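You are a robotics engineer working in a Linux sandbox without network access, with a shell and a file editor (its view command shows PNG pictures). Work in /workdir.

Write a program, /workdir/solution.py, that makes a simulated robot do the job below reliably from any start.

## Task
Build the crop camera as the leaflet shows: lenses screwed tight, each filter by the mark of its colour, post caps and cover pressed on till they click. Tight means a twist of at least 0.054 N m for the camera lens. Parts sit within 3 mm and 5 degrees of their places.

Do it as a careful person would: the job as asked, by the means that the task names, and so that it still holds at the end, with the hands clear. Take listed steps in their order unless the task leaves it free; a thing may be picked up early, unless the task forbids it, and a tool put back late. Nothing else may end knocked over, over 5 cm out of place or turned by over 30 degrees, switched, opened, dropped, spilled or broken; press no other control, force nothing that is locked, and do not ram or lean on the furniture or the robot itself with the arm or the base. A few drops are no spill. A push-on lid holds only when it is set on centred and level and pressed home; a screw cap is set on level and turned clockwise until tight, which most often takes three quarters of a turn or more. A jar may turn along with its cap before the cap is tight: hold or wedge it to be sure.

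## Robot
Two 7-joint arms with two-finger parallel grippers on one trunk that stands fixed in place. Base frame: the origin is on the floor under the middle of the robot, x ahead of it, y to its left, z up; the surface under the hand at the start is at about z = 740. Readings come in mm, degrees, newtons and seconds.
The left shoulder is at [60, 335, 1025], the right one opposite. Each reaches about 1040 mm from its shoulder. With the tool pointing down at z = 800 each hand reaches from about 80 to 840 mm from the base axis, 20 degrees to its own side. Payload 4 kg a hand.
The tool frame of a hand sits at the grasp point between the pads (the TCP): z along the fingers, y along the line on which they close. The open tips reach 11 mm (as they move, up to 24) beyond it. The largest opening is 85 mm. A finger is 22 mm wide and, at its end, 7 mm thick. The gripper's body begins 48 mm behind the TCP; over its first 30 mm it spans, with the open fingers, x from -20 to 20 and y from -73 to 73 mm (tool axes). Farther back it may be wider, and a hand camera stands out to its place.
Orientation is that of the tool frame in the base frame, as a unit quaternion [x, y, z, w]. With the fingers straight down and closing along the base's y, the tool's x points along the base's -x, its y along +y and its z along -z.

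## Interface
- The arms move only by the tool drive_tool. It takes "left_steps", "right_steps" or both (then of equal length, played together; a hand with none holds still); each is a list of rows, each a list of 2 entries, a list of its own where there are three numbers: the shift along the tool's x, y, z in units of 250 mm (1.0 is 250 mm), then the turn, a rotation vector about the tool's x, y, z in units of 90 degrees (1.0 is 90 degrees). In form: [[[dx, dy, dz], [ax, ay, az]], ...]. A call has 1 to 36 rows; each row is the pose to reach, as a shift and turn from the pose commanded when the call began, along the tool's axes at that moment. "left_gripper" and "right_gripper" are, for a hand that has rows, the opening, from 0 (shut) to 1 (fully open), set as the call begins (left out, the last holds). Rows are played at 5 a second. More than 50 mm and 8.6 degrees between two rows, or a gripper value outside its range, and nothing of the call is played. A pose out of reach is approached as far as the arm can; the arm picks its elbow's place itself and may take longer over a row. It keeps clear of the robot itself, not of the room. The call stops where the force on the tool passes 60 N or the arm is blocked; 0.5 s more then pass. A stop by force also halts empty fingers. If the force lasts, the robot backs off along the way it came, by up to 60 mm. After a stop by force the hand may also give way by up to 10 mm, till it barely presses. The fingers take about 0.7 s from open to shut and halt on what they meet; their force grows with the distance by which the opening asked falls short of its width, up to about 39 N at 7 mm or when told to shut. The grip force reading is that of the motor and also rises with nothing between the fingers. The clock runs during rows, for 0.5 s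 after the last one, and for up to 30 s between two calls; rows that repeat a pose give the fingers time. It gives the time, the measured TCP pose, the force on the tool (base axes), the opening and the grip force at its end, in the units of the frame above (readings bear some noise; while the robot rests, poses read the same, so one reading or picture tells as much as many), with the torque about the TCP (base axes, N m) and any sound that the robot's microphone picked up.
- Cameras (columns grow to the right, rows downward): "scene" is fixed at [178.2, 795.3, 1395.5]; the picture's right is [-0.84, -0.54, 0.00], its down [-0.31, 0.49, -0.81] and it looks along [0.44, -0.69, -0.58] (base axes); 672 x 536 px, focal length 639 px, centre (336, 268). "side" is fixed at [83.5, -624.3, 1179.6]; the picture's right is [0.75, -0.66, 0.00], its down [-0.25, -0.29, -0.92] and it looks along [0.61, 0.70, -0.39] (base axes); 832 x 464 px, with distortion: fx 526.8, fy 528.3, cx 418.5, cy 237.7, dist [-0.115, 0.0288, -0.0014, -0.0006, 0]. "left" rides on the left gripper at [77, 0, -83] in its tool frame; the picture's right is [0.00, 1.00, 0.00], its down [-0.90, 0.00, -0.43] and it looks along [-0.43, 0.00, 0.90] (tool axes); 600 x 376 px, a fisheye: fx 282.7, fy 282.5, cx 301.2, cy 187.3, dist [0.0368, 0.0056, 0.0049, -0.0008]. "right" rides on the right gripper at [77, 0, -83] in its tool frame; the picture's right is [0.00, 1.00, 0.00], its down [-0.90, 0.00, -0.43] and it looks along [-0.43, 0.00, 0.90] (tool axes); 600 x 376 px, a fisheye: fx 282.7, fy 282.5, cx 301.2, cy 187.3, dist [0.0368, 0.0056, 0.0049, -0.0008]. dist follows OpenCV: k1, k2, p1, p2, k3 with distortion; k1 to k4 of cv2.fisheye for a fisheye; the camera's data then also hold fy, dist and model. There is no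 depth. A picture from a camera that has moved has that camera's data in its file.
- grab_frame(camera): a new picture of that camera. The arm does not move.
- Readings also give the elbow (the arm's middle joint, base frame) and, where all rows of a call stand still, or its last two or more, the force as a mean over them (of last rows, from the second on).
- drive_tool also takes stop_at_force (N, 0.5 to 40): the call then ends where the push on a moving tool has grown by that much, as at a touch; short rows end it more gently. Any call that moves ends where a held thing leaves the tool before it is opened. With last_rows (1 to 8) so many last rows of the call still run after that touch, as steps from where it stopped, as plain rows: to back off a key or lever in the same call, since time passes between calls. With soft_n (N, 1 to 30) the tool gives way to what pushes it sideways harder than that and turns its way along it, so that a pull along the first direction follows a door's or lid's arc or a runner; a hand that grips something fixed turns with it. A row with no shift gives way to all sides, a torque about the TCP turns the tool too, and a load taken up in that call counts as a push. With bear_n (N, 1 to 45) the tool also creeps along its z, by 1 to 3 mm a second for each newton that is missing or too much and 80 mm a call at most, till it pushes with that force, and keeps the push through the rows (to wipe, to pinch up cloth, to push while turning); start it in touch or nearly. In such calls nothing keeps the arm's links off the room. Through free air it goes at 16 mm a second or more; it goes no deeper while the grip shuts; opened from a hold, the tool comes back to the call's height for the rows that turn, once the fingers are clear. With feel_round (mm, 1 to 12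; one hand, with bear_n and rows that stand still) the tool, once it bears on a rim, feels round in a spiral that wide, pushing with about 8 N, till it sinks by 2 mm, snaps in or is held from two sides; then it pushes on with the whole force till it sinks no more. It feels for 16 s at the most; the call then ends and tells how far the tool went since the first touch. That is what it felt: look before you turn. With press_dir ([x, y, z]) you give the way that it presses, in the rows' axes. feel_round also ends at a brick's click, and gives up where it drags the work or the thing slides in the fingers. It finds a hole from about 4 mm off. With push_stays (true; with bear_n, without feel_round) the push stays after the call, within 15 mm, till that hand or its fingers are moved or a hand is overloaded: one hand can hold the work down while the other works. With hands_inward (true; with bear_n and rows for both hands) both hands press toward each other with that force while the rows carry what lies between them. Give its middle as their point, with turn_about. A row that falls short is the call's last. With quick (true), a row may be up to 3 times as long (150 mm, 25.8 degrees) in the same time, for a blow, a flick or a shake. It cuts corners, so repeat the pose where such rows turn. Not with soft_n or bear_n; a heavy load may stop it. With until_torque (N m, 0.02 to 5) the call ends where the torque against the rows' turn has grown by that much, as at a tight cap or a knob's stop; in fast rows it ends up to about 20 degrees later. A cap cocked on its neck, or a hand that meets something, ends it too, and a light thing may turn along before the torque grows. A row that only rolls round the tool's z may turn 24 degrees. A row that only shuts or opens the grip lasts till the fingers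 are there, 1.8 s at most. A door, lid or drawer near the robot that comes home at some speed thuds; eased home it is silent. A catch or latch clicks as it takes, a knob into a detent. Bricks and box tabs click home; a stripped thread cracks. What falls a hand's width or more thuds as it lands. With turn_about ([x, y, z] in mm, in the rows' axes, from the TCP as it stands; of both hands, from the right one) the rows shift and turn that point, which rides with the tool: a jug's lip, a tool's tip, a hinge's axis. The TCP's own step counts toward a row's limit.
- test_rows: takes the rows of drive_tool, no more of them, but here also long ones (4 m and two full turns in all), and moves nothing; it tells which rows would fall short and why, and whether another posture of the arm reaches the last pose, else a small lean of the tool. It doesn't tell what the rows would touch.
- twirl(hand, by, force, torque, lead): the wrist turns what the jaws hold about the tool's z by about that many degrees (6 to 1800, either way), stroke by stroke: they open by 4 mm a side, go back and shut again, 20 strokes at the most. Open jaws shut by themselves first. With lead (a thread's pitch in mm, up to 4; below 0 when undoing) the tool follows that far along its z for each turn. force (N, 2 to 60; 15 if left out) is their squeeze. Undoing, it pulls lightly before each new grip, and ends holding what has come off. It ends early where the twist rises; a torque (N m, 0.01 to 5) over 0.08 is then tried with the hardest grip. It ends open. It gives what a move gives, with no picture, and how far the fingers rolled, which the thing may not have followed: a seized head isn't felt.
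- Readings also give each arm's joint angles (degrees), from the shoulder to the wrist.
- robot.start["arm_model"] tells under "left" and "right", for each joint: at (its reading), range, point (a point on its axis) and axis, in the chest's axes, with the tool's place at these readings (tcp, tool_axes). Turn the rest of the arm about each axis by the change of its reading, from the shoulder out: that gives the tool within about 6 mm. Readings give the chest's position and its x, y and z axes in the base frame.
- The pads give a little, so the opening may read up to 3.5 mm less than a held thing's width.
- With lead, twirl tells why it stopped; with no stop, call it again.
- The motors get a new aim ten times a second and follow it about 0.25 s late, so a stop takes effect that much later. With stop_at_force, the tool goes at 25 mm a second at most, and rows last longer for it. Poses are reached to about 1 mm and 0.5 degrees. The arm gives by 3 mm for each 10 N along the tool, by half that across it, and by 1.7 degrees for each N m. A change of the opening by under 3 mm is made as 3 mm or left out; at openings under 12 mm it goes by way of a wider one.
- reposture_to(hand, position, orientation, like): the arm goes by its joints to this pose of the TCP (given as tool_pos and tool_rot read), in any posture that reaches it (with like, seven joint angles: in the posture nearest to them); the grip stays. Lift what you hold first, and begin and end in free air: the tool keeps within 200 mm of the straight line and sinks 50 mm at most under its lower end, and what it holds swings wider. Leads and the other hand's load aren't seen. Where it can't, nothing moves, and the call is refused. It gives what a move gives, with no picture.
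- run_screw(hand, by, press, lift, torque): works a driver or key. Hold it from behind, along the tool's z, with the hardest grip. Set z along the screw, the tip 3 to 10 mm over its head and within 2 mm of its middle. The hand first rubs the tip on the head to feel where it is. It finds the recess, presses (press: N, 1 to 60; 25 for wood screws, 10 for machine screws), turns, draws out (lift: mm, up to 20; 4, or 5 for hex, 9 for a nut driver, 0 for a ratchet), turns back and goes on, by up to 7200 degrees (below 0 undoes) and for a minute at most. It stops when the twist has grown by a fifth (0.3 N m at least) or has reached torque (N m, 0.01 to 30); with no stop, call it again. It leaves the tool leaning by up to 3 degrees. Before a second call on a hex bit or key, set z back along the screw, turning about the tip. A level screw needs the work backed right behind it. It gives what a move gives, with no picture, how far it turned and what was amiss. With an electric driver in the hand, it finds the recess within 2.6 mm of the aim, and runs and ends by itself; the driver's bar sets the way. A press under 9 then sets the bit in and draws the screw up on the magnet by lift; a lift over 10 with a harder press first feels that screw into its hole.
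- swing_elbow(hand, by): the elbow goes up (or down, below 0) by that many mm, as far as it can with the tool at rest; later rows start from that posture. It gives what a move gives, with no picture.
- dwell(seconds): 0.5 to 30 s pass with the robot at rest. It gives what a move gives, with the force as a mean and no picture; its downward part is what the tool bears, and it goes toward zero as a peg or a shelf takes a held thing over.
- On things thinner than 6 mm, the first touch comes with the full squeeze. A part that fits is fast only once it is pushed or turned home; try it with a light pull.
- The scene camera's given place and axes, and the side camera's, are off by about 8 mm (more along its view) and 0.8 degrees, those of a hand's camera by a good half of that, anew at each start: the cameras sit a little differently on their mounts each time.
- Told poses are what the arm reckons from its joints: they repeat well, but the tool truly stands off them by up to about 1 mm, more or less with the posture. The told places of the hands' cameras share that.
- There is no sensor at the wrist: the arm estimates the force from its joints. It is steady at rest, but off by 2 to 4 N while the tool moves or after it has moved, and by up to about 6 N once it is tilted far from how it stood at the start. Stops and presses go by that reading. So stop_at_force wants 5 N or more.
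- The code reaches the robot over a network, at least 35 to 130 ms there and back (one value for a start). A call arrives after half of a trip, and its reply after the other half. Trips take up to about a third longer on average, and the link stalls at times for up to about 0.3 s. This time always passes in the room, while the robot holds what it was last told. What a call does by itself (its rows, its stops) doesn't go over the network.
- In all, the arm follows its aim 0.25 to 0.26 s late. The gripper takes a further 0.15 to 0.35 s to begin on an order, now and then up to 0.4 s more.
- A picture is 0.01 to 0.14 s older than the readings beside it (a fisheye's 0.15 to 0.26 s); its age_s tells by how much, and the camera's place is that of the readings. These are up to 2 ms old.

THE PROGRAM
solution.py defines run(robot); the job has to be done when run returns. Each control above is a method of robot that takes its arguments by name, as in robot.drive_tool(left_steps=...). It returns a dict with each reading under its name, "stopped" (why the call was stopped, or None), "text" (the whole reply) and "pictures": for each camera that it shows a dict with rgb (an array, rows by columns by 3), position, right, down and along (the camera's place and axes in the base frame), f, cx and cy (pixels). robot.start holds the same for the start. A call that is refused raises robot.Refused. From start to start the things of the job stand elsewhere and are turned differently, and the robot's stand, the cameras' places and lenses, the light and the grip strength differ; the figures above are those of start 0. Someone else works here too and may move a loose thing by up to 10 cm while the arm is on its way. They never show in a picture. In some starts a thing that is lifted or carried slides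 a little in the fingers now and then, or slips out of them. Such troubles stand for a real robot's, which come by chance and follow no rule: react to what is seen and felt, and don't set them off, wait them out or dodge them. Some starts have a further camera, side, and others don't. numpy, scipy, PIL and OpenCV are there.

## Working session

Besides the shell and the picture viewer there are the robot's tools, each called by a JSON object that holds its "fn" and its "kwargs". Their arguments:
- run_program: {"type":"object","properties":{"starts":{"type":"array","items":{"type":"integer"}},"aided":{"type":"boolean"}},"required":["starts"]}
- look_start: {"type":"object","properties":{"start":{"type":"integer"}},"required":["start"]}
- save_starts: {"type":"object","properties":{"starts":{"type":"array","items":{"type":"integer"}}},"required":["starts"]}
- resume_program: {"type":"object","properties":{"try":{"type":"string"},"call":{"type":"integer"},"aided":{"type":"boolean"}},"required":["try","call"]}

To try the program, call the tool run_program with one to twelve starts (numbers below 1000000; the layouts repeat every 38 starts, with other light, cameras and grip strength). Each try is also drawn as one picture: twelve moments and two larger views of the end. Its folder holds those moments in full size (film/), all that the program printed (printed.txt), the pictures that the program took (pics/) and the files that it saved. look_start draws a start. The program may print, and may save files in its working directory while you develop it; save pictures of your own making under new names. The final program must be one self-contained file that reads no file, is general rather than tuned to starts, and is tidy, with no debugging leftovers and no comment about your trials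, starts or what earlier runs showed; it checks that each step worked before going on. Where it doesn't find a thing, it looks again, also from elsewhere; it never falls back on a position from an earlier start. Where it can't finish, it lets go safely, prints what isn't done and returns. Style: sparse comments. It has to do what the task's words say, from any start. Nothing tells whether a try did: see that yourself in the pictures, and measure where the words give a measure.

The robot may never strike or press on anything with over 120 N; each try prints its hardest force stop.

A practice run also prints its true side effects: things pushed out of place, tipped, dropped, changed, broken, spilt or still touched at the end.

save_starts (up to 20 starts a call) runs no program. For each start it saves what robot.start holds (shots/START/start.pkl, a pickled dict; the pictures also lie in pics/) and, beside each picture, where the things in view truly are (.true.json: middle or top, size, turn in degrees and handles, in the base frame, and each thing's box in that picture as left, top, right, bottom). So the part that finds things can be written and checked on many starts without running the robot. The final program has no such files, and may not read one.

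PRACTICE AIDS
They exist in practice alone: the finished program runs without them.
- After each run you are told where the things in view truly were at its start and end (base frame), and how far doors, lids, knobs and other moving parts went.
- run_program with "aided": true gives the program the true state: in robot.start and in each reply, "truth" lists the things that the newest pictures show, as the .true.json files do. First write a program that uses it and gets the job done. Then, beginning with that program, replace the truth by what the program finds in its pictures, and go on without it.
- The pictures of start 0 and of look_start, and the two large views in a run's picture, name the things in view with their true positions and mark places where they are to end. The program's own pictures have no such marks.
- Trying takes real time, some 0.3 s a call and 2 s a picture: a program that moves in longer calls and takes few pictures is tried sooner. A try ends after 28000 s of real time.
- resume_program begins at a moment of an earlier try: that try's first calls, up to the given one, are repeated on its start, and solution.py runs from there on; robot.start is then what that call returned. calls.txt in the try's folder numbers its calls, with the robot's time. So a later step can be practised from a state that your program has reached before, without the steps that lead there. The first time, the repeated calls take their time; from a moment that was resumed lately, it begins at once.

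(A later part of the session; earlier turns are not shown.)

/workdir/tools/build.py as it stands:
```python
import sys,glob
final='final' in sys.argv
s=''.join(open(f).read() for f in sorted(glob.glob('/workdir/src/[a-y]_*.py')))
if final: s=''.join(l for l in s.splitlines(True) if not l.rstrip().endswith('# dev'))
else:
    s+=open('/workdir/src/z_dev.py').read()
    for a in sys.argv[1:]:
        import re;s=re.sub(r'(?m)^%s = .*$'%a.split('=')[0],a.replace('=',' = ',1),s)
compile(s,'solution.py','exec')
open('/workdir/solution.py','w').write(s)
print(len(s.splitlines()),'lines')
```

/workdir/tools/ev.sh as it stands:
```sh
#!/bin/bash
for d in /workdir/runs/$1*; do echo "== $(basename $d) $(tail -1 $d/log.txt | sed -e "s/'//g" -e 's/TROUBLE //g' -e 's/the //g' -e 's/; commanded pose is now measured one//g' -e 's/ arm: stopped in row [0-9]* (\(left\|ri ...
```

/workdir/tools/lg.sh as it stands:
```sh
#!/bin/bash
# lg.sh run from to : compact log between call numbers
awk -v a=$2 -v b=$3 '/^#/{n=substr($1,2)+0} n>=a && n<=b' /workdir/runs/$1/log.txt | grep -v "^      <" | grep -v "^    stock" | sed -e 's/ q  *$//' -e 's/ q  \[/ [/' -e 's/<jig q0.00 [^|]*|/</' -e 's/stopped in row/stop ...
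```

```bash
cd /workdir && python3 tools/build.py && tools/lg.sh 027_start2024 432 446 210; echo; tools/lg.sh 027_start2034 494 535 170
```

```text
2052 lines
#432 847s r check_seat/move 5 [659.6,18.4,852.7 yaw -130 tilt 1 roll -0] F -1,2,-2 op 85.0   
    work 0.58 620 < ERR -0.4,0.6,0.0 t0 y-90> 
    work 0.52 490 < ERR -0.4,0.6,0.0 t0 y-90> 
    check <red filter q0.69 660.1,18.5,791.6 t8 y-120 | ERR 0.1,-0.5,-1.4 t12 y124> 0.41,-0.10,0.60 0.88 True S84
#434 849s r press/travel 3 [659.2,18.5,840.8 yaw -129 tilt 0 roll 0] F -0,0,0 op 0.0 q 23,68,-31,33,29,83,11 e1184  
#435 852s r press/creep 13 [659.9,18.9,820.4 yaw -129 tilt 0 roll 0] F -1,-0,1 op 0.0   ['stop 13: force']
#436 853s r press/move 4 [660.0,18.9,820.3 yaw -129 tilt 0 roll 0] F -2,-1,4 op 0.0   
#437 855s r press/move 4 [660.1,18.9,820.2 yaw -130 tilt 0 roll 0] F -4,-2,9 op 0.0   
#438 856s r press/move 4 [660.1,18.9,820.2 yaw -130 tilt 0 roll 0] F -4,-2,13 op 0.0   
#439 858s r press/move 5 [660.0,18.3,846.1 yaw -129 tilt 0 roll 0] F -1,1,-4 op 0.0   
    UNSURE 
#440 860s r look_at/travel 4 [624.5,-24.6,838.0 yaw -129 tilt 14 roll -0] F -3,1,-3 op 84.6 q 6,54,-40,74,35,50,1 e1275  
    work 0.61 550 < ERR -0.7,0.3,0.0 t0 y-90> 
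    work 0.57 425 < ERR -0.6,0.3,0.0 t0 y-90> 
    check <red filter q0.67 660.0,18.3,789.6 t0 y164 | ERR -0.0,0.3,-1.4 t0 y125> 0.58,-0.05,-1.37 1.00 True S85
    plan 0 4.34 right [390.4,-290.8,766.9 yaw -150 tilt 8 roll 0] 
#442 863s r look_at/travel 12 [352.9,-315.6,801.0 yaw -153 tilt 5 roll -4] F -0,-0,-0 op 84.6 q -29,30,-35,134,32,22,-4 e1389  
    update <purple filter q0.59 390.1,-291.3,745.9 t0 y26 | ERR 0.1,-0.3,-0.1 t0 y-38> S86
    evidence 0.63 
    plan 0 4.37 right [387.4,-292.8,767.3 yaw -150 tilt 8 roll 0] 
#444 865s r approach/travel 4 [387.7,-293.1,798.5 yaw -150 tilt 8 roll 0] F -2,-0,-1 op 84.6 q -13,36,-31,120,32,41,-11 e1366  
    update <purple filter q0.70 390.0,-291.2,745.7 t0 y21 | ERR 0.0,-0.2,-0.3 t0 y-38> S87
    evidence 0.79 
#446 867s r pick/grip 1 [388.0,-293.2,799.3 yaw -150 tilt 8 roll 0] F -2,-0,-0 op 34.7   

#494 951s r pick/move 2 [749.0,-341.4,802.5 yaw 91 tilt 0 roll 0] F -1,-0,-2 op 72.4   
#495 953s r <genexpr>/creep 8 [749.1,-341.4,780.5 yaw 91 tilt 0 roll 0] F -1,-1,0 op 72.4   
#496 955s r pick/grip 1 [748.9,-341.5,780.4 yaw 91 tilt 0 roll 0] F -1,-0,0 op 54.0   
#497 957s r bring/pick 7 [748.9,-341.5,818.5 yaw 91 tilt 0 roll 0] F -0,1,-2 op 54.0   
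    load <cover q0.66 748.9,-341.9,800.7 t0 y92 | ERR -0.1,-0.9,0.7 t0 y92> change 0.36,-0.05,-0.64 S105
    goal 0.18 [611.1,0.3,798.3 yaw 89 tilt 0 roll 0] 
#499 959s r line_up/travel 13 [663.0,-200.6,845.3 yaw 91 tilt 0 roll 0] F -1,1,1 op 39.2 q 7,52,-11,62,9,66,-107 e1282  ['stop 5: the held thing left the tool']
    TROUBLE right arm: stop 5: the held thing left the tool; the commanded pose is now the measured one 
#500 960s r recover/grip 1 [662.7,-200.8,845.8 yaw 91 tilt 0 roll 0] F -1,2,-0 op 45.2   
#501 962s r recover/move 4 [662.7,-200.1,886.2 yaw 91 tilt 0 roll -0] F -0,-0,-1 op 45.6   
#502 963s r look_at/travel 4 [661.7,-143.9,880.3 yaw 91 tilt 14 roll -0] F -1,-1,-1 op 85.3 q 22,56,-4,48,16,82,-116 e1258  
#504 967s r look_at/travel 16 [607.4,-211.3,881.6 yaw -169 tilt 14 roll -0] F -1,2,-1 op 85.3 q -9,39,-34,93,33,43,-28 e1354  
    plan 0 0.18 right [679.6,-256.6,779.9 yaw 102 tilt 0 roll -0] 
#506 976s r look_at/travel 14 [668.7,-201.2,852.2 yaw 102 tilt 14 roll 0] F -1,-1,-2 op 85.3 q 17,54,-4,59,18,70,-104 e1274  
    update <cover q0.81 679.7,-256.9,761.8 t0 y102 | ERR 0.7,0.1,-0.2 t0 y102> S108
    evidence 0.82 
    plan 0 0.18 right [679.7,-256.9,779.8 yaw 102 tilt 0 roll -0] 
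#508 982s r approach/travel 4 [679.3,-256.9,811.2 yaw 101 tilt 0 roll 0] F -1,-0,1 op 85.3 q 1,56,-12,62,12,63,-92 e1262  
    update <cover q0.83 679.8,-256.6,761.9 t0 y102 | ERR 0.8,0.4,-0.1 t0 y102> S109
    evidence 0.80 
#510 984s r pick/grip 1 [679.3,-256.8,811.3 yaw 101 tilt 0 roll 0] F -1,-0,1 op 72.4   
#511 984s r pick/move 2 [679.3,-256.8,801.6 yaw 101 tilt 0 roll 0] F -0,0,1 op 72.4   
#512 987s r <genexpr>/creep 8 [679.9,-256.7,779.8 yaw 101 tilt 0 roll 0] F -2,0,1 op 72.4   
#513 988s r pick/grip 1 [679.9,-256.7,780.1 yaw 101 tilt 0 roll 0] F -1,1,1 op 54.0   
#514 990s r bring/pick 7 [679.1,-256.8,817.5 yaw 101 tilt 0 roll 0] F 0,-1,-2 op 54.0   
    load <cover q0.64 679.2,-257.2,800.2 t0 y101 | ERR 0.2,-1.2,1.2 t0 y101> change 0.47,-0.06,-0.94 S110
    goal 0.19 [611.1,0.3,797.8 yaw 90 tilt 0 roll 0] 
#516 993s r line_up/travel 10 [540.5,0.9,861.1 yaw 90 tilt 0 roll -0] F -2,0,-1 op 54.0 q 30,47,-8,71,7,63,-130 e1314  
    load <cover q0.70 540.6,0.4,843.9 t0 y90 | ERR -0.4,-0.6,0.9 t0 y90> change 0.08,-0.02,-0.09 S111
    work 0.59 486 < ERR 0.9,-0.2,0.0 t0 y-90> 
    work 0.59 439 < ERR 1.0,-0.2,0.0 t0 y-90> 
#518 995s r line_up/travel 4 [610.8,0.4,861.8 yaw 90 tilt 0 roll -0] F -1,-1,-2 op 54.0 q 28,55,-7,53,6,72,-125 e1267  
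    load <cover q0.66 610.9,-0.2,841.1 t0 y90 | ERR -0.1,-1.2,1.1 t0 y90> change 0.07,-0.04,3.52 S112
    work 0.24 24 < ERR 1.0,-0.2,0.0 t0 y-90> 
    work 0.00 0 < ERR 1.0,-0.2,0.0 t0 y-90> 
#520 997s r line_up/move 4 [611.3,0.2,849.3 yaw 89 tilt 0 roll 0] F -1,-2,-1 op 54.0   
    load <cover q0.74 611.4,-0.2,828.4 t0 y89 | ERR 0.4,-1.2,1.4 t0 y89> change -0.17,0.02,0.22 S113
    work 0.66 24 < ERR 1.0,-0.2,0.0 t0 y-90> 
    work 0.00 0 < ERR 1.0,-0.2,0.0 t0 y-90> 
#522 998s r line_up/move 3 [611.5,0.4,847.1 yaw 89 tilt 0 roll -0] F -1,-2,-1 op 54.0   
#523 1004s r set_in/creep 26 [611.1,-0.1,803.3 yaw 89 tilt 0 roll 0] F -1,-1,2 op 54.0   ['stop 25: force']
    down 1.89 
#524 1005s r let_go/grip 1 [611.1,-0.1,803.3 yaw 89 tilt 0 roll 0] F -0,-0,1 op 68.5   
#525 1007s r bring/let_go 5 [611.3,0.4,848.8 yaw 89 tilt 0 roll 0] F -1,-1,-2 op 68.5   
#526 1009s r check_seat/move 5 [611.2,0.4,848.5 yaw 89 tilt 0 roll 0] F -1,-1,-2 op 85.3   
    work 0.76 102 < ERR 0.6,-1.0,0.0 t0 y-90> 
    work 0.00 0 < ERR 0.6,-1.0,0.0 t0 y-90> 
    check <cover q0.86 610.8,-0.1,780.7 t0 y-90 | ERR 0.8,-0.1,0.7 t0 y90> 0.18,0.98,0.24 0.90 True S114
#528 1010s r press/travel 3 [610.0,-1.3,845.2 yaw 89 tilt 0 roll 0] F 0,-0,0 op 0.0 q 28,56,-8,55,7,70,-125 e1262  
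#529 1014s r press/creep 13 [611.2,-1.0,825.5 yaw 89 tilt 0 roll 0] F 0,-1,-0 op 0.0   ['stop 13: force']
#530 1015s r press/move 4 [611.3,-1.0,825.4 yaw 89 tilt 0 roll -0] F -1,-2,5 op 0.0   
#531 1016s r press/move 4 [611.4,-0.9,825.3 yaw 89 tilt 0 roll -0] F -3,-3,9 op 0.0   
#532 1018s r press/move 4 [611.4,-0.8,825.1 yaw 89 tilt 0 roll -0] F -4,-4,13 op 0.0   
#533 1019s r press/move 4 [613.3,0.4,824.3 yaw 89 tilt 1 roll -1] F -4,-3,16 op 0.0   ['heard: snap']
#534 1021s r press/move 5 [611.1,-1.0,851.1 yaw 89 tilt 0 roll 0] F -1,2,-2 op 0.0   
#535 1025s r park/travel 16 [379.8,-450.2,999.7 yaw 40 tilt 0 roll 0] F -1,1,-0 op 0.0 q -10,8,12,108,-2,65,-117 e1442  
END sim 1025 real 1411 cpu 87 elbow 921 ['#273 DETOUR lens', '#349 DETOUR lens', '#499 TROUBLE right arm: stop 5: the held thing left the tool; the commanded pose is now 
```

{"fn": "run_program", "kwargs": {"starts": [2038,2039,2040,2041,2042,2043,2044,2045,2046,2047,2048,2049], "aided": true}}

```text
start 2038: the program ran to its end; ended at 948 s after 496 calls; force stops 0; side effects: none; picture: runs/029_start2038/film.png
truly, at the start (base frame, mm): four-sensor board middle [564.0, 231.0, 753.0], turned -101.0 degrees; lens mount middle [789.0, 165.0, 745.0], turned -68.0 degrees; band filter middle [603.0, -359.0, 746.0], turned -95.0 degrees; band filter middle [543.0, -130.0, 746.0], turned -154.0 degrees; band filter middle [374.0, -206.0, 746.0], turned -145.0 degrees; band filter middle [464.0, -277.0, 746.0], turned -23.0 degrees; camera lens middle [645.0, -146.0, 749.0], turned -13.0 degrees; camera lens middle [660.0, -253.0, 754.0], turned -90.0 degrees; camera lens middle [660.0, -298.0, 754.0], turned -90.0 degrees; camera lens middle [729.0, -293.0, 749.0], turned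 20.0 degrees; post cap middle [545.0, -73.0, 747.0], turned 67.0 degrees; post cap middle [544.0, 16.0, 747.0], turned -134.0 degrees; camera cover middle [798.0, -191.0, 762.0], turned -92.0 degrees; camera back middle [660.0, 0.0, 767.0], turned -90.0 degrees
truly, at the end (base frame, mm): four-sensor board middle [661.0, 0.0, 770.0], turned -90.0 degrees; lens mount middle [661.0, -1.0, 772.0], turned -90.0 degrees; band filter middle [660.0, 55.0, 791.0], turned 52.0 degrees; band filter middle [661.0, 18.0, 791.0], turned -146.0 degrees; band filter middle [661.0, -20.0, 791.0], turned 156.0 degrees; band filter middle [661.0, -58.0, 791.0], turned 47.0 degrees; camera lens middle [661.0, -58.0, 782.0], turned 91.0 degrees; camera lens middle [661.0, 18.0, 782.0], turned -68.0 degrees; camera lens middle [661.0, 56.0, 782.0], turned -60.0 degrees; camera lens middle [661.0, -20.0, 782.0], turned -89.0 degrees; post cap middle [660.0, -87.0, 784.0], turned 57.0 degrees; post cap middle [660.0, 85.0, 784.0], turned -123.0 degrees; camera cover middle [660.0, -1.0, 779.0], turned -90.0 degrees

start 2039: the program ran to its end; ended at 1063 s after 563 calls; force stops 0; side effects: none; picture: runs/029_start2039/film.png
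truly, at the start (base frame, mm): four-sensor board middle [515.0, 301.0, 748.0], turned 10.0 degrees; lens mount middle [730.0, 369.0, 752.0], turned -2.0 degrees; band filter middle [493.0, -293.0, 746.0], turned 127.0 degrees; band filter middle [477.0, -197.0, 746.0], turned 124.0 degrees; band filter middle [424.0, -293.0, 746.0], turned 99.0 degrees; band filter middle [563.0, -233.0, 746.0], turned 36.0 degrees; camera lens middle [722.0, -175.0, 749.0], turned -129.0 degrees; camera lens middle [660.0, -253.0, 754.0], turned -90.0 degrees; camera lens middle [628.0, -297.0, 749.0], turned 55.0 degrees; camera lens middle [660.0, -343.0, 754.0], turned -90.0 degrees; post cap middle [466.0, -5.0, 747.0], turned -96.0 degrees; post cap middle [597.0, -15.0, 747.0], turned 50.0 degrees; camera cover middle [781.0, -314.0, 762.0], turned -59.0 degrees; camera back middle [660.0, 0.0, 767.0], turned -90.0 degrees
truly, at the end (base frame, mm): four-sensor board middle [660.0, 0.0, 770.0], turned -90.0 degrees; lens mount middle [660.0, 0.0, 772.0], turned -90.0 degrees; band filter middle [660.0, 56.0, 791.0], turned -2.0 degrees; band filter middle [660.0, 18.0, 791.0], turned 132.0 degrees; band filter middle [660.0, -20.0, 791.0], turned 169.0 degrees; band filter middle [661.0, -57.0, 791.0], turned 56.0 degrees; camera lens middle [660.0, -19.0, 782.0], turned -77.0 degrees; camera lens middle [660.0, 19.0, 782.0], turned -69.0 degrees; camera lens middle [660.0, -57.0, 782.0], turned -100.0 degrees; camera lens middle [660.0, 57.0, 782.0], turned -48.0 degrees; post cap middle [660.0, 86.0, 784.0], turned -74.0 degrees; post cap middle [660.0, -86.0, 784.0], turned 39.0 degrees; camera cover middle [660.0, 0.0, 779.0], turned 90.0 degrees

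start 2040: the program ran to its end; ended at 925 s after 500 calls; force stops 0; side effects: none; picture: runs/029_start2040/film.png
truly, at the start (base frame, mm): four-sensor board middle [404.0, 258.0, 745.0], turned -32.0 degrees; lens mount middle [811.0, 445.0, 745.0], turned 100.0 degrees; band filter middle [396.0, -221.0, 746.0], turned -43.0 degrees; band filter middle [532.0, 0.0, 746.0], turned -178.0 degrees; band filter middle [448.0, -254.0, 746.0], turned 6.0 degrees; band filter middle [438.0, -72.0, 746.0], turned -81.0 degrees; camera lens middle [596.0, -54.0, 749.0], turned -147.0 degrees; camera lens middle [610.0, -153.0, 754.0], turned -90.0 degrees; camera lens middle [574.0, -218.0, 749.0], turned -65.0 degrees; camera lens middle [575.0, -259.0, 749.0], turned -50.0 degrees; post cap middle [499.0, 140.0, 747.0], turned 76.0 degrees; post cap middle [543.0, 130.0, 747.0], turned 115.0 degrees; camera cover middle [707.0, -247.0, 762.0], turned 87.0 degrees; camera back middle [610.0, 100.0, 767.0], turned -90.0 degrees
truly, at the end (base frame, mm): four-sensor board middle [610.0, 100.0, 770.0], turned -90.0 degrees; lens mount middle [610.0, 99.0, 772.0], turned 90.0 degrees; band filter middle [611.0, 156.0, 791.0], turned 7.0 degrees; band filter middle [610.0, 118.0, 791.0], turned -147.0 degrees; band filter middle [610.0, 80.0, 791.0], turned 27.0 degrees; band filter middle [610.0, 42.0, 791.0], turned -81.0 degrees; camera lens middle [610.0, 42.0, 782.0], turned -102.0 degrees; camera lens middle [610.0, 156.0, 782.0], turned -69.0 degrees; camera lens middle [610.0, 80.0, 782.0], turned -108.0 degrees; camera lens middle [610.0, 118.0, 782.0], turned -69.0 degrees; post cap middle [610.0, 185.0, 784.0], turned 86.0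 degrees; post cap middle [610.0, 13.0, 784.0], turned 106.0 degrees; camera cover middle [610.0, 99.0, 779.0], turned 90.0 degrees

start 2041: the program ran to its end; ended at 928 s after 495 calls; force stops 0; side effects: none; picture: runs/029_start2041/film.png
truly, at the start (base frame, mm): four-sensor board middle [738.0, 133.0, 745.0], turned -63.0 degrees; lens mount middle [445.0, 174.0, 745.0], turned 71.0 degrees; band filter middle [532.0, -266.0, 746.0], turned -121.0 degrees; band filter middle [440.0, -40.0, 746.0], turned 116.0 degrees; band filter middle [486.0, -304.0, 746.0], turned 90.0 degrees; band filter middle [405.0, -126.0, 746.0], turned -84.0 degrees; camera lens middle [610.0, -158.0, 754.0], turned -90.0 degrees; camera lens middle [610.0, -203.0, 754.0], turned -90.0 degrees; camera lens middle [610.0, -248.0, 754.0], turned -90.0 degrees; camera lens middle [508.0, -349.0, 749.0], turned -10.0 degrees; post cap middle [531.0, 57.0, 747.0], turned 58.0 degrees; post cap middle [542.0, -216.0, 747.0], turned -82.0 degrees; camera cover middle [719.0, -236.0, 762.0], turned 73.0 degrees; camera back middle [610.0, 50.0, 767.0], turned -90.0 degrees
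truly, at the end (base frame, mm): four-sensor board middle [611.0, 50.0, 770.0], turned -90.0 degrees; lens mount middle [610.0, 50.0, 772.0], turned 90.0 degrees; band filter middle [610.0, 108.0, 791.0], turned -63.0 degrees; band filter middle [610.0, 70.0, 791.0], turned 136.0 degrees; band filter middle [610.0, 32.0, 791.0], turned 120.0 degrees; band filter middle [610.0, -6.0, 791.0], turned -48.0 degrees; camera lens middle [610.0, 69.0, 782.0], turned -70.0 degrees; camera lens middle [610.0, 31.0, 782.0], turned -70.0 degrees; camera lens middle [610.0, 107.0, 782.0], turned -58.0 degrees; camera lens middle [610.0, -7.0, 782.0], turned -84.0 degrees; post cap middle [610.0, 136.0, 784.0], turned 67.0 degrees; post cap middle [610.0, -36.0, 784.0], turned -72.0 degrees; camera cover middle [610.0, 50.0, 779.0], turned 90.0 degrees

start 2042: the program ran to its end; ended at 958 s after 501 calls; force stops 0; side effects: none; picture: runs/029_start2042/film.png
truly, at the start (base frame, mm): four-sensor board middle [508.0, 311.0, 753.0], turned -48.0 degrees; lens mount middle [757.0, 275.0, 745.0], turned 79.0 degrees; band filter middle [358.0, -265.0, 746.0], turned -174.0 degrees; band filter middle [392.0, -148.0, 746.0], turned 30.0 degrees; band filter middle [540.0, -258.0, 746.0], turned 49.0 degrees; band filter middle [531.0, -131.0, 746.0], turned -33.0 degrees; camera lens middle [641.0, -146.0, 749.0], turned -24.0 degrees; camera lens middle [642.0, -202.0, 749.0], turned 20.0 degrees; camera lens middle [679.0, -260.0, 749.0], turned -69.0 degrees; camera lens middle [581.0, -341.0, 749.0], turned -128.0 degrees; post cap middle [493.0, 146.0, 747.0], turned -153.0 degrees; post cap middle [547.0, -52.0, 747.0], turned 11.0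 degrees; camera cover middle [773.0, -241.0, 762.0], turned 103.0 degrees; camera back middle [610.0, 50.0, 767.0], turned -90.0 degrees; camera leaflet middle [910.0, 104.0, 873.0], turned -92.0 degrees
truly, at the end (base frame, mm): four-sensor board middle [610.0, 50.0, 770.0], turned -90.0 degrees; lens mount middle [611.0, 49.0, 772.0], turned 90.0 degrees; band filter middle [611.0, 106.0, 791.0], turned 105.0 degrees; band filter middle [611.0, 68.0, 791.0], turned 0.0 degrees; band filter middle [611.0, 30.0, 791.0], turned 29.0 degrees; band filter middle [611.0, -8.0, 791.0], turned -23.0 degrees; camera lens middle [611.0, 30.0, 782.0], turned -94.0 degrees; camera lens middle [611.0, -8.0, 782.0], turned -75.0 degrees; camera lens middle [611.0, 106.0, 782.0], turned -78.0 degrees; camera lens middle [611.0, 68.0, 782.0], turned 120.0 degrees; post cap middle [610.0, 135.0, 784.0], turned -152.0 degrees; post cap middle [610.0, -37.0, 784.0], turned 11.0 degrees; camera cover middle [610.0, 49.0, 779.0], turned -90.0 degrees

start 2043: the program ran to its end; ended at 997 s after 523 calls; force stops 0; side effects: none; picture: runs/029_start2043/film.png
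truly, at the start (base frame, mm): four-sensor board middle [457.0, 175.0, 745.0], turned 127.0 degrees; lens mount middle [516.0, 404.0, 745.0], turned -81.0 degrees; band filter middle [599.0, -138.0, 746.0], turned 125.0 degrees; band filter middle [446.0, -76.0, 746.0], turned -33.0 degrees; band filter middle [576.0, -304.0, 746.0], turned -102.0 degrees; band filter middle [505.0, -165.0, 746.0], turned -100.0 degrees; camera lens middle [627.0, -51.0, 749.0], turned -71.0 degrees; camera lens middle [782.0, 6.0, 749.0], turned -89.0 degrees; camera lens middle [627.0, -209.0, 749.0], turned -64.0 degrees; camera lens middle [660.0, -243.0, 754.0], turned -90.0 degrees; post cap middle [494.0, 58.0, 747.0], turned 4.0 degrees; post cap middle [533.0, 41.0, 747.0], turned 88.0 degrees; camera cover middle [775.0, -196.0, 762.0], turned -107.0 degrees; camera back middle [660.0, 100.0, 767.0], turned -90.0 degrees
truly, at the end (base frame, mm): four-sensor board middle [661.0, 99.0, 770.0], turned -90.0 degrees; lens mount middle [660.0, 99.0, 772.0], turned -90.0 degrees; band filter middle [660.0, 157.0, 791.0], turned 146.0 degrees; band filter middle [660.0, 119.0, 791.0], turned -3.0 degrees; band filter middle [660.0, 80.0, 791.0], turned 57.0 degrees; band filter middle [661.0, 42.0, 791.0], turned -90.0 degrees; camera lens middle [660.0, 80.0, 782.0], turned -160.0 degrees; camera lens middle [660.0, 118.0, 782.0], turned -139.0 degrees; camera lens middle [660.0, 42.0, 782.0], turned -159.0 degrees; camera lens middle [660.0, 156.0, 782.0], turned 42.0 degrees; post cap middle [660.0, 13.0, 784.0], turned 5.0 degrees; post cap middle [660.0, 185.0, 784.0], turned 108.0 degrees; camera cover middle [660.0, 99.0, 779.0], turned -90.0 degrees

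start 2044: the program ran to its end; ended at 1055 s after 538 calls; force stops 0; side effects: none; picture: runs/029_start2044/film.png
truly, at the start (base frame, mm): four-sensor board middle [574.0, 289.0, 756.0], turned 93.0 degrees; lens mount middle [666.0, 414.0, 757.0], turned 96.0 degrees; band filter middle [542.0, -317.0, 746.0], turned -101.0 degrees; band filter middle [465.0, -114.0, 746.0], turned -57.0 degrees; band filter middle [565.0, -365.0, 746.0], turned -112.0 degrees; band filter middle [465.0, -212.0, 746.0], turned -51.0 degrees; camera lens middle [709.0, -20.0, 749.0], turned 119.0 degrees; camera lens middle [581.0, -195.0, 749.0], turned -172.0 degrees; camera lens middle [643.0, -279.0, 749.0], turned -115.0 degrees; camera lens middle [646.0, -348.0, 749.0], turned 99.0 degrees; post cap middle [527.0, 22.0, 747.0], turned 89.0 degrees; post cap middle [461.0, 59.0, 747.0], turned 129.0 degrees; camera cover middle [817.0, -194.0, 762.0], turned -80.0 degrees; camera back middle [610.0, 50.0, 767.0], turned -90.0 degrees
truly, at the end (base frame, mm): four-sensor board middle [611.0, 50.0, 770.0], turned -90.0 degrees; lens mount middle [611.0, 50.0, 772.0], turned -90.0 degrees; band filter middle [611.0, 107.0, 791.0], turned -61.0 degrees; band filter middle [611.0, 70.0, 791.0], turned -36.0 degrees; band filter middle [611.0, 31.0, 791.0], turned -93.0 degrees; band filter middle [611.0, -7.0, 791.0], turned -92.0 degrees; camera lens middle [611.0, 69.0, 782.0], turned 161.0 degrees; camera lens middle [611.0, 31.0, 782.0], turned -121.0 degrees; camera lens middle [611.0, -7.0, 782.0], turned -115.0 degrees; camera lens middle [611.0, 107.0, 782.0], turned -77.0 degrees; post cap middle [610.0, -36.0, 784.0], turned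 90.0 degrees; post cap middle [610.0, 136.0, 784.0], turned 140.0 degrees; camera cover middle [610.0, 50.0, 779.0], turned -90.0 degrees

start 2045: the program ran to its end; ended at 920 s after 493 calls; force stops 0; side effects: none; picture: runs/029_start2045/film.png
truly, at the start (base frame, mm): four-sensor board middle [696.0, 224.0, 749.0], turned -167.0 degrees; lens mount middle [421.0, 215.0, 745.0], turned 159.0 degrees; band filter middle [433.0, -318.0, 746.0], turned -116.0 degrees; band filter middle [533.0, -214.0, 746.0], turned 33.0 degrees; band filter middle [553.0, -404.0, 746.0], turned 123.0 degrees; band filter middle [527.0, -341.0, 746.0], turned -139.0 degrees; camera lens middle [760.0, -166.0, 749.0], turned 159.0 degrees; camera lens middle [660.0, -303.0, 754.0], turned -90.0 degrees; camera lens middle [739.0, -248.0, 749.0], turned -15.0 degrees; camera lens middle [764.0, -312.0, 749.0], turned 35.0 degrees; post cap middle [577.0, -68.0, 747.0], turned 40.0 degrees; post cap middle [513.0, -159.0, 747.0], turned 41.0 degrees; camera cover middle [896.0, -304.0, 762.0], turned -116.0 degrees; camera back middle [660.0, -50.0, 767.0], turned -90.0 degrees
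truly, at the end (base frame, mm): four-sensor board middle [661.0, -50.0, 770.0], turned -90.0 degrees; lens mount middle [661.0, -51.0, 772.0], turned -90.0 degrees; band filter middle [660.0, 7.0, 791.0], turned -87.0 degrees; band filter middle [661.0, -32.0, 791.0], turned 43.0 degrees; band filter middle [661.0, -70.0, 791.0], turned 153.0 degrees; band filter middle [660.0, -108.0, 791.0], turned -119.0 degrees; camera lens middle [661.0, -108.0, 782.0], turned -74.0 degrees; camera lens middle [661.0, 6.0, 782.0], turned -58.0 degrees; camera lens middle [661.0, -70.0, 782.0], turned 66.0 degrees; camera lens middle [661.0, -32.0, 782.0], turned -86.0 degrees; post cap middle [660.0, 36.0, 784.0], turned 51.0 degrees; post cap middle [660.0, -136.0, 784.0], turned 42.0 degrees; camera cover middle [660.0, -50.0, 779.0], turned -90.0 degrees

start 2046: the program ran to its end; ended at 951 s after 497 calls; force stops 0; side effects: none; picture: runs/029_start2046/film.png
truly, at the start (base frame, mm): four-sensor board middle [536.0, 104.0, 745.0], turned 81.0 degrees; lens mount middle [739.0, 245.0, 753.0], turned -23.0 degrees; band filter middle [558.0, -363.0, 746.0], turned -19.0 degrees; band filter middle [538.0, -181.0, 746.0], turned -43.0 degrees; band filter middle [607.0, -452.0, 746.0], turned -33.0 degrees; band filter middle [542.0, -278.0, 746.0], turned -45.0 degrees; camera lens middle [668.0, -180.0, 749.0], turned 132.0 degrees; camera lens middle [710.0, -252.0, 754.0], turned -90.0 degrees; camera lens middle [710.0, -297.0, 754.0], turned -90.0 degrees; camera lens middle [765.0, -310.0, 749.0], turned -113.0 degrees; post cap middle [606.0, 45.0, 747.0], turned 30.0 degrees; post cap middle [623.0, -98.0, 747.0], turned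 136.0 degrees; camera cover middle [824.0, -108.0, 762.0], turned -71.0 degrees
truly, at the end (base frame, mm): four-sensor board middle [710.0, -1.0, 770.0], turned -90.0 degrees; lens mount middle [710.0, 0.0, 772.0], turned -90.0 degrees; band filter middle [710.0, 57.0, 791.0], turned 129.0 degrees; band filter middle [710.0, 18.0, 791.0], turned -33.0 degrees; band filter middle [710.0, -18.0, 791.0], turned -24.0 degrees; band filter middle [709.0, -57.0, 791.0], turned -35.0 degrees; camera lens middle [710.0, -19.0, 782.0], turned 24.0 degrees; camera lens middle [710.0, 57.0, 782.0], turned 72.0 degrees; camera lens middle [710.0, 19.0, 782.0], turned 70.0 degrees; camera lens middle [709.0, -57.0, 782.0], turned -102.0 degrees; post cap middle [710.0, 86.0, 784.0], turned 40.0 degrees; post cap middle [710.0, -86.0, 784.0], turned 146.0 degrees; camera cover middle [710.0, 0.0, 779.0], turned -90.0 degrees

start 2047: the program ran to its end; ended at 1032 s after 521 calls; force stops 0; side effects: none; picture: runs/029_start2047/film.png
truly, at the start (base frame, mm): four-sensor board middle [741.0, 350.0, 757.0], turned 124.0 degrees; lens mount middle [685.0, 153.0, 745.0], turned 0.0 degrees; band filter middle [508.0, -226.0, 746.0], turned 88.0 degrees; band filter middle [604.0, -116.0, 746.0], turned 57.0 degrees; band filter middle [562.0, -396.0, 746.0], turned -54.0 degrees; band filter middle [557.0, -274.0, 746.0], turned -78.0 degrees; camera lens middle [603.0, -171.0, 749.0], turned 171.0 degrees; camera lens middle [710.0, -253.0, 754.0], turned -90.0 degrees; camera lens middle [710.0, -298.0, 754.0], turned -90.0 degrees; camera lens middle [710.0, -343.0, 754.0], turned -90.0 degrees; post cap middle [625.0, -12.0, 747.0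], turned -4.0 degrees; post cap middle [609.0, 21.0, 747.0], turned 66.0 degrees; camera cover middle [911.0, -234.0, 762.0], turned 159.0 degrees; camera back middle [710.0, 0.0, 767.0], turned -90.0 degrees
truly, at the end (base frame, mm): four-sensor board middle [711.0, 0.0, 770.0], turned -90.0 degrees; lens mount middle [710.0, 0.0, 772.0], turned -90.0 degrees; band filter middle [711.0, 57.0, 791.0], turned 67.0 degrees; band filter middle [710.0, 18.0, 791.0], turned -2.0 degrees; band filter middle [711.0, -19.0, 791.0], turned -153.0 degrees; band filter middle [710.0, -57.0, 791.0], turned -89.0 degrees; camera lens middle [710.0, -57.0, 782.0], turned -86.0 degrees; camera lens middle [710.0, -19.0, 782.0], turned 41.0 degrees; camera lens middle [710.0, 19.0, 782.0], turned -139.0 degrees; camera lens middle [711.0, 57.0, 782.0], turned -80.0 degrees; post cap middle [710.0, -86.0, 784.0], turned -15.0 degrees; post cap middle [710.0, 86.0, 784.0], turned 66.0 degrees; camera cover middle [710.0, 0.0, 779.0], turned -90.0 degrees

start 2048: the program ran to its end; ended at 957 s after 507 calls; force stops 0; side effects: none; picture: runs/029_start2048/film.png
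truly, at the start (base frame, mm): four-sensor board middle [515.0, 378.0, 753.0], turned 116.0 degrees; lens mount middle [732.0, 320.0, 745.0], turned -73.0 degrees; band filter middle [355.0, -151.0, 746.0], turned -100.0 degrees; band filter middle [427.0, -22.0, 746.0], turned 67.0 degrees; band filter middle [469.0, -341.0, 746.0], turned 77.0 degrees; band filter middle [442.0, -120.0, 746.0], turned -21.0 degrees; camera lens middle [642.0, -96.0, 749.0], turned -17.0 degrees; camera lens middle [561.0, -109.0, 749.0], turned -125.0 degrees; camera lens middle [642.0, -213.0, 749.0], turned 125.0 degrees; camera lens middle [548.0, -196.0, 749.0], turned -132.0 degrees; post cap middle [490.0, 166.0, 747.0], turned 96.0 degrees; post cap middle [520.0, -33.0, 747.0], turned 96.0 degrees; camera cover middle [777.0, -169.0, 762.0], turned -138.0 degrees; camera back middle [610.0, 100.0, 767.0], turned -90.0 degrees
truly, at the end (base frame, mm): four-sensor board middle [611.0, 99.0, 770.0], turned -90.0 degrees; lens mount middle [610.0, 100.0, 772.0], turned -90.0 degrees; band filter middle [610.0, 156.0, 791.0], turned -51.0 degrees; band filter middle [611.0, 119.0, 791.0], turned 87.0 degrees; band filter middle [610.0, 80.0, 791.0], turned 131.0 degrees; band filter middle [611.0, 42.0, 791.0], turned -11.0 degrees; camera lens middle [610.0, 81.0, 782.0], turned -70.0 degrees; camera lens middle [610.0, 119.0, 782.0], turned -139.0 degrees; camera lens middle [610.0, 43.0, 782.0], turned -61.0 degrees; camera lens middle [610.0, 157.0, 782.0], turned -77.0 degrees; post cap middle [610.0, 185.0, 784.0], turned 105.0 degrees; post cap middle [610.0, 13.0, 784.0], turned 107.0 degrees; camera cover middle [610.0, 99.0, 779.0], turned -90.0 degrees

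start 2049: the program ran to its end; ended at 915 s after 474 calls; force stops 0; side effects: none; picture: runs/029_start2049/film.png
truly, at the start (base frame, mm): four-sensor board middle [602.0, 305.0, 749.0], turned -16.0 degrees; lens mount middle [620.0, 64.0, 749.0], turned 104.0 degrees; band filter middle [635.0, -266.0, 746.0], turned -138.0 degrees; band filter middle [631.0, -96.0, 746.0], turned 117.0 degrees; band filter middle [631.0, -345.0, 746.0], turned 117.0 degrees; band filter middle [489.0, -190.0, 746.0], turned -179.0 degrees; camera lens middle [693.0, -151.0, 749.0], turned -136.0 degrees; camera lens middle [710.0, -253.0, 754.0], turned -90.0 degrees; camera lens middle [710.0, -298.0, 754.0], turned -90.0 degrees; camera lens middle [710.0, -343.0, 754.0], turned -90.0 degrees; post cap middle [596.0, 48.0, 747.0], turned -164.0 degrees; post cap middle [500.0, 133.0, 747.0], turned 4.0 degrees; camera cover middle [816.0, -266.0, 762.0], turned -76.0 degrees; camera back middle [710.0, 0.0, 767.0], turned -90.0 degrees
truly, at the end (base frame, mm): four-sensor board middle [710.0, 0.0, 770.0], turned -90.0 degrees; lens mount middle [710.0, -1.0, 772.0], turned -90.0 degrees; band filter middle [710.0, 56.0, 791.0], turned 41.0 degrees; band filter middle [710.0, 18.0, 791.0], turned -30.0 degrees; band filter middle [710.0, -20.0, 791.0], turned 147.0 degrees; band filter middle [710.0, -58.0, 791.0], turned -170.0 degrees; camera lens middle [710.0, -58.0, 782.0], turned 72.0 degrees; camera lens middle [710.0, 18.0, 782.0], turned -70.0 degrees; camera lens middle [710.0, 56.0, 782.0], turned -69.0 degrees; camera lens middle [710.0, -20.0, 782.0], turned -48.0 degrees; post cap middle [710.0, -86.0, 784.0], turned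 176.0 degrees; post cap middle [710.0, 86.0, 784.0], turned 5.0 degrees; camera cover middle [710.0, 0.0, 779.0], turned -90.0 degrees
```

```bash
cd /workdir && tools/ev.sh 029 500; cat runs/029_*/printed.txt | head; 
# smallest gap between the tightening torque reading and the demanded twist, and clicks per run
for d in runs/027_* runs/029_*; do echo -n "$(grep -c 'rose to the torque' $d/log.txt)/$(grep -c 'snap\|click' $d/log.txt)/$(grep -c 'crack' $d/log.txt) "; done; echo; grep -h "rose to" runs/029_start2049/log.txt | cut -c1-330
```

```text
== 029_start2038 sim 948 cpu 73 elbow 1009 [#319 DETOUR lens]
== 029_start2039 sim 1063 cpu 87 elbow 1048 [#37 left: held thing left tool, #60 DETOUR board, #98 DETOUR lens mount, #126 post cap is not where it was, #318 DETOUR lens, #393 DETOUR lens]
== 029_start2040 sim 925 cpu 79 elbow 987 [#256 DETOUR lens, #329 DETOUR lens]
== 029_start2041 sim 928 cpu 76 elbow 1134 [#317 DETOUR lens]
== 029_start2042 sim 958 cpu 83 elbow 1079 [#255 DETOUR lens, #329 DETOUR lens]
== 029_start2043 sim 997 cpu 83 elbow 906 [#155 UNSURE, #265 DETOUR lens, #339 DETOUR lens, #490 cover is not where it was]
== 029_start2044 sim 1054 cpu 104 elbow 960 [#263 DETOUR lens, #337 DETOUR lens, #507 DETOUR cover]
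== 029_start2045 sim 920 cpu 74 elbow 1041 [#248 lens is not where it was, #323 DETOUR lens]
== 029_start2046 sim 951 cpu 73 elbow 1014 [#322 DETOUR lens]
== 029_start2047 sim 1032 cpu 94 elbow 1056 [#453 cover is not found, #472 cover is not found]
== 029_start2048 sim 957 cpu 78 elbow 1053 [#260 DETOUR lens, #335 DETOUR lens]
== 029_start2049 sim 915 cpu 71 elbow 1085 [#304 lens is not where it was]
4/3/0 4/3/0 4/3/0 4/3/0 4/3/0 4/3/0 4/3/0 4/3/0 4/3/0 4/3/0 4/3/0 4/3/0 4/3/0 4/3/0 4/3/0 4/3/0 4/3/0 4/3/0 4/3/0 4/3/0 4/3/0 4/3/0 4/3/0 4/3/0 
#180 350s l persist/attempt 0 [710.0,57.0,808.1 yaw 60 tilt 0 roll -0] F 0,-2,-2 op 26.4  T0.15 ['fingers rolled: 67.0', 'strokes: 3', 'stopped: the twist at the wrist rose to the torque asked for']
#240 477s l persist/attempt 0 [710.4,19.4,809.0 yaw 61 tilt 0 roll 0] F -1,-2,-0 op 26.4  T0.28 ['fingers rolled: 61.0', 'strokes: 3', 'stopped: the twist at the wrist rose to the torque asked for']
#297 599s r persist/attempt 0 [710.1,-20.6,808.5 yaw -68 tilt 0 roll -0] F 1,0,1 op 26.4  T0.05 ['fingers rolled: 42.0', 'strokes: 2', 'stopped: the twist at the wrist rose to the torque asked for']
#360 731s r persist/attempt 0 [709.0,-58.0,808.7 yaw -126 tilt 0 roll 0] F 2,-1,-0 op 26.4  T-0.02 ['fingers rolled: 61.0', 'strokes: 3', 'stopped: the twist at the wrist rose to the torque asked for']
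```

```bash
cd /workdir && grep -n -A3 "^    stock" runs/029_start2047/log.txt | cut -c1-150 | head -40; tools/lg.sh 029_start2047 430 492 150 | grep -v "look_around/travel" | head -50; sed -n 1,40p tools/dr.py
```

```text
19:    stock
20-      <leaflet q0.29 839.8,81.7,742.2 t62 y-90>
21-      <rack q0.36 710.2,-273.4,749.7 t0 y90>
22-      <board q0.59 741.5,350.9,757.4 t4 y124 | ERR 0.5,0.9,0.4 t5 y124>
--
623:    stock
624-      <leaflet q0.29 839.8,81.7,742.2 t62 y-90>
625-      <rack q0.56 710.3,-273.5,749.6 t0 y90>
626-      <tray q0.59 698.5,285.2,743.3 t0 y90> 
--
629:    stock
630-      <leaflet q0.29 839.8,81.7,742.2 t62 y-90>
631-      <rack q0.56 710.3,-273.5,749.6 t0 y90>
632-      <tray q0.59 698.5,285.2,743.3 t0 y90> 
--
645:    stock
646-      <leaflet q0.29 839.8,81.7,742.2 t62 y-90>
647-      <rack q0.52 710.1,-273.6,749.3 t0 y90>
648-      <tray q0.65 697.9,285.7,742.8 t0 y90> 
--
651:    stock
652-      <leaflet q0.29 839.8,81.7,742.2 t62 y-90>
653-      <rack q0.52 710.1,-273.6,749.3 t0 y90>
654-      <tray q0.65 697.9,285.7,742.8 t0 y90> 
--
668:    stock
669-      <leaflet q0.29 839.8,81.7,742.2 t62 y-90>
670-      <rack q0.58 709.8,-273.7,749.1 t0 y90>
671-      <tray q0.56 698.4,285.6,742.7 t0 y90>
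#430 846s r line_up/move 3 [709.8,-56.9,824.1 yaw -55 tilt 0 roll -0] F 0,-0,-1 op 24.8   
#431 849s r set_in/creep 10 [710.2,-56.7,811.2 yaw -55 tilt 0 roll -0] F 0,0,1 op 24.8   ['stop 10: force']
    down -0.95 
#432 850s r let_go/grip 1 [710.2,-56.7,811.2 yaw -55 tilt 0 roll -0] F 2,0,1 op 31.9   
#433 852s r bring/let_go 5 [710.1,-56.5,855.9 yaw -55 tilt 0 roll -0] F -0,-1,0 op 31.9   
#434 854s r check_seat/move 5 [710.0,-56.7,855.7 yaw -55 tilt 0 roll -0] F -0,-1,0 op 85.3   
    work 0.56 602 < ERR 0.2,1.5,0.0 t0 y-90> 
    work 0.50 492 < ERR 0.3,1.5,0.0 t0 y-90> 
    check <yellow filter q0.64 710.1,-56.2,790.4 t2 y47 | ERR 0.1,0.8,-0.6 t0 y-89> -0.01,0.28,-0.56 0.89 True S88
#442 868s r park/travel 11 [379.2,-449.5,999.5 yaw 152 tilt 0 roll 0] F -0,0,-1 op 85.3 q -13,7,9,108,-1,65,-6 e1442  
#444 873s l travel/move 3 [548.7,230.9,962.4 yaw 0 tilt 12 roll 0] F -1,2,-3 op 85.3   
    update <rack q0.56 710.3,-273.5,749.6 t0 y90> S94
    update <tray q0.59 698.5,285.2,743.3 t0 y90> S94
#450 891s l look_at/travel 9 [656.6,19.0,889.6 yaw 161 tilt 14 roll 0] F -1,2,-1 op 85.3 q 48,51,41,67,-36,59,12 e1285  
#452 895s l look_at/travel 16 [727.3,55.6,888.8 yaw 60 tilt 15 roll -5] F -1,-0,-1 op 85.3 q 18,69,14,18,-28,92,105 e1173  
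    TROUBLE the cover is not found 
#454 897s l recover/grip 1 [727.2,55.6,888.9 yaw 60 tilt 15 roll -5] F -2,-0,-1 op 85.3   
#461 910s l park/travel 12 [379.3,450.0,1000.6 yaw -120 tilt 0 roll -0] F -2,-0,-0 op 85.3 q 44,21,86,109,-22,71,-11 e1415  
    update <rack q0.52 710.1,-273.6,749.3 t0 y90> S102
    update <tray q0.65 697.9,285.7,742.8 t0 y90> S102
#469 930s r look_at/travel 8 [654.6,13.1,889.3 yaw 167 tilt 14 roll -0] F -0,-2,-2 op 85.3 q 41,53,16,55,-3,63,-44 e1279  
#471 934s r look_at/travel 16 [708.0,-56.1,889.9 yaw -93 tilt 14 roll 0] F 0,1,-1 op 85.3 q 12,61,-17,39,2,76,67 e1233  
    TROUBLE the cover is not found 
#473 935s r recover/grip 1 [708.1,-56.1,890.4 yaw -93 tilt 14 roll 0] F 0,0,-0 op 85.3   
#480 950s r park/travel 13 [378.4,-449.1,1000.9 yaw 138 tilt 0 roll -0] F 0,0,-1 op 85.3 q 9,8,34,108,-4,65,-15 e1441  
#481 951s r travel/move 3 [380.8,-449.6,999.2 yaw 138 tilt 0 roll 0] F -0,1,-0 op 85.3   
    update <rack q0.58 709.8,-273.7,749.1 t0 y90> S110
    update <tray q0.56 698.4,285.6,742.7 t0 y90> S110
    plan 0 4.66 right [904.9,-230.1,779.1 yaw 159 tilt 35 roll -0] 
#489 973s l park/travel 13 [379.9,450.9,1000.1 yaw -138 tilt 0 roll 0] F -2,2,-2 op 85.3 q 42,20,83,109,-21,70,6 e1419  
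#490 977s r look_at/travel 16 [853.0,-207.5,847.6 yaw 152 tilt 18 roll -3] F -2,-1,-1 op 85.3 q 15,74,26,15,-16,76,-38 e1135  
    update <cover q0.69 910.6,-233.0,761.5 t0 y159 | ERR -0.4,1.0,-0.5 t0 y159> S111
    evidence 0.70 
    plan 0 4.40 right [907.5,-231.9,779.4 yaw 159 tilt 35 roll -0] 
#492 981s r approach/travel 7 [907.8,-232.1,809.7 yaw 159 tilt 35 roll -0] F -0,0,-2 op 85.3 q 22,73,33,36,-13,45,-33 e1143  
    update <cover q0.69 910.5,-233.0,761.0 t0 y159 | ERR -0.5,1.0,-1.0 t0 y159> S112
    evidence 0.68 
exec(open('/workdir/tools/dv.py').read())
SH={s.name:s for s in [JIG,BACK,BOARD,MOUNT,COVER,CAP,LENS,RACK,TRAY,LEAFLET,*FILTERS.values()]}
def load(run):
    D=pickle.load(open(f'/workdir/runs/{run}/shots.pkl','rb'))
    for s in D['shots']: s['pic']['rgb']=cv2.imdecode(s['pic']['rgb'],1)
    return D
def unpack(ts): return [Thing(SH[n],p,q) for n,p,q in ts]
def vw(D,i,off=None):
    s=D['shots'][i];return mkview(s,s['off'] if off is None else off)
if __name__=='__main__':
    # dr.py run cols size item...   item = shot[:tag] or shot:raw or shot:full
    D=load(sys.argv[1]);cols=int(sys.argv[2]);size=int(sys.argv[3]);ims=[]
    for it in sys.argv[4:]:
        i,_,tag=it.partition(':');i=int(i);v=vw(D,i)
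        if tag=='raw': im=cv2.resize(v.picture['rgb'],(size,size*376//600),interpolation=cv2.INTER_CUBIC);cv2.putText(im,str(i),(2,11),0,0.4,(255,255,0),1);ims.append(im);continue
        ds=[d for d in D['draws'] if d['shot']==i and (tag in('','full') or d['tag']==tag)]
        if tag=='full':
            ims.append(overlay(v,unpack(ds[-1]['things']+ds[-1]['others']),size=(size,size*376//600),full=True,text=str(i)));continue
        for d in ds:
            if tag or d['tag']!='work':
                ts=unpack(d['things']);ims.append(overlay(v,ts,[o for o in unpack(d['others']) if o.shape is not ts[0].shape or norm(o.position-ts[0].position)>12],size,text='%d %s q%.2f'%(i,d['tag'],ts[0].quality)))
    save('/workdir/v/a.png',tile(ims,cols))
```

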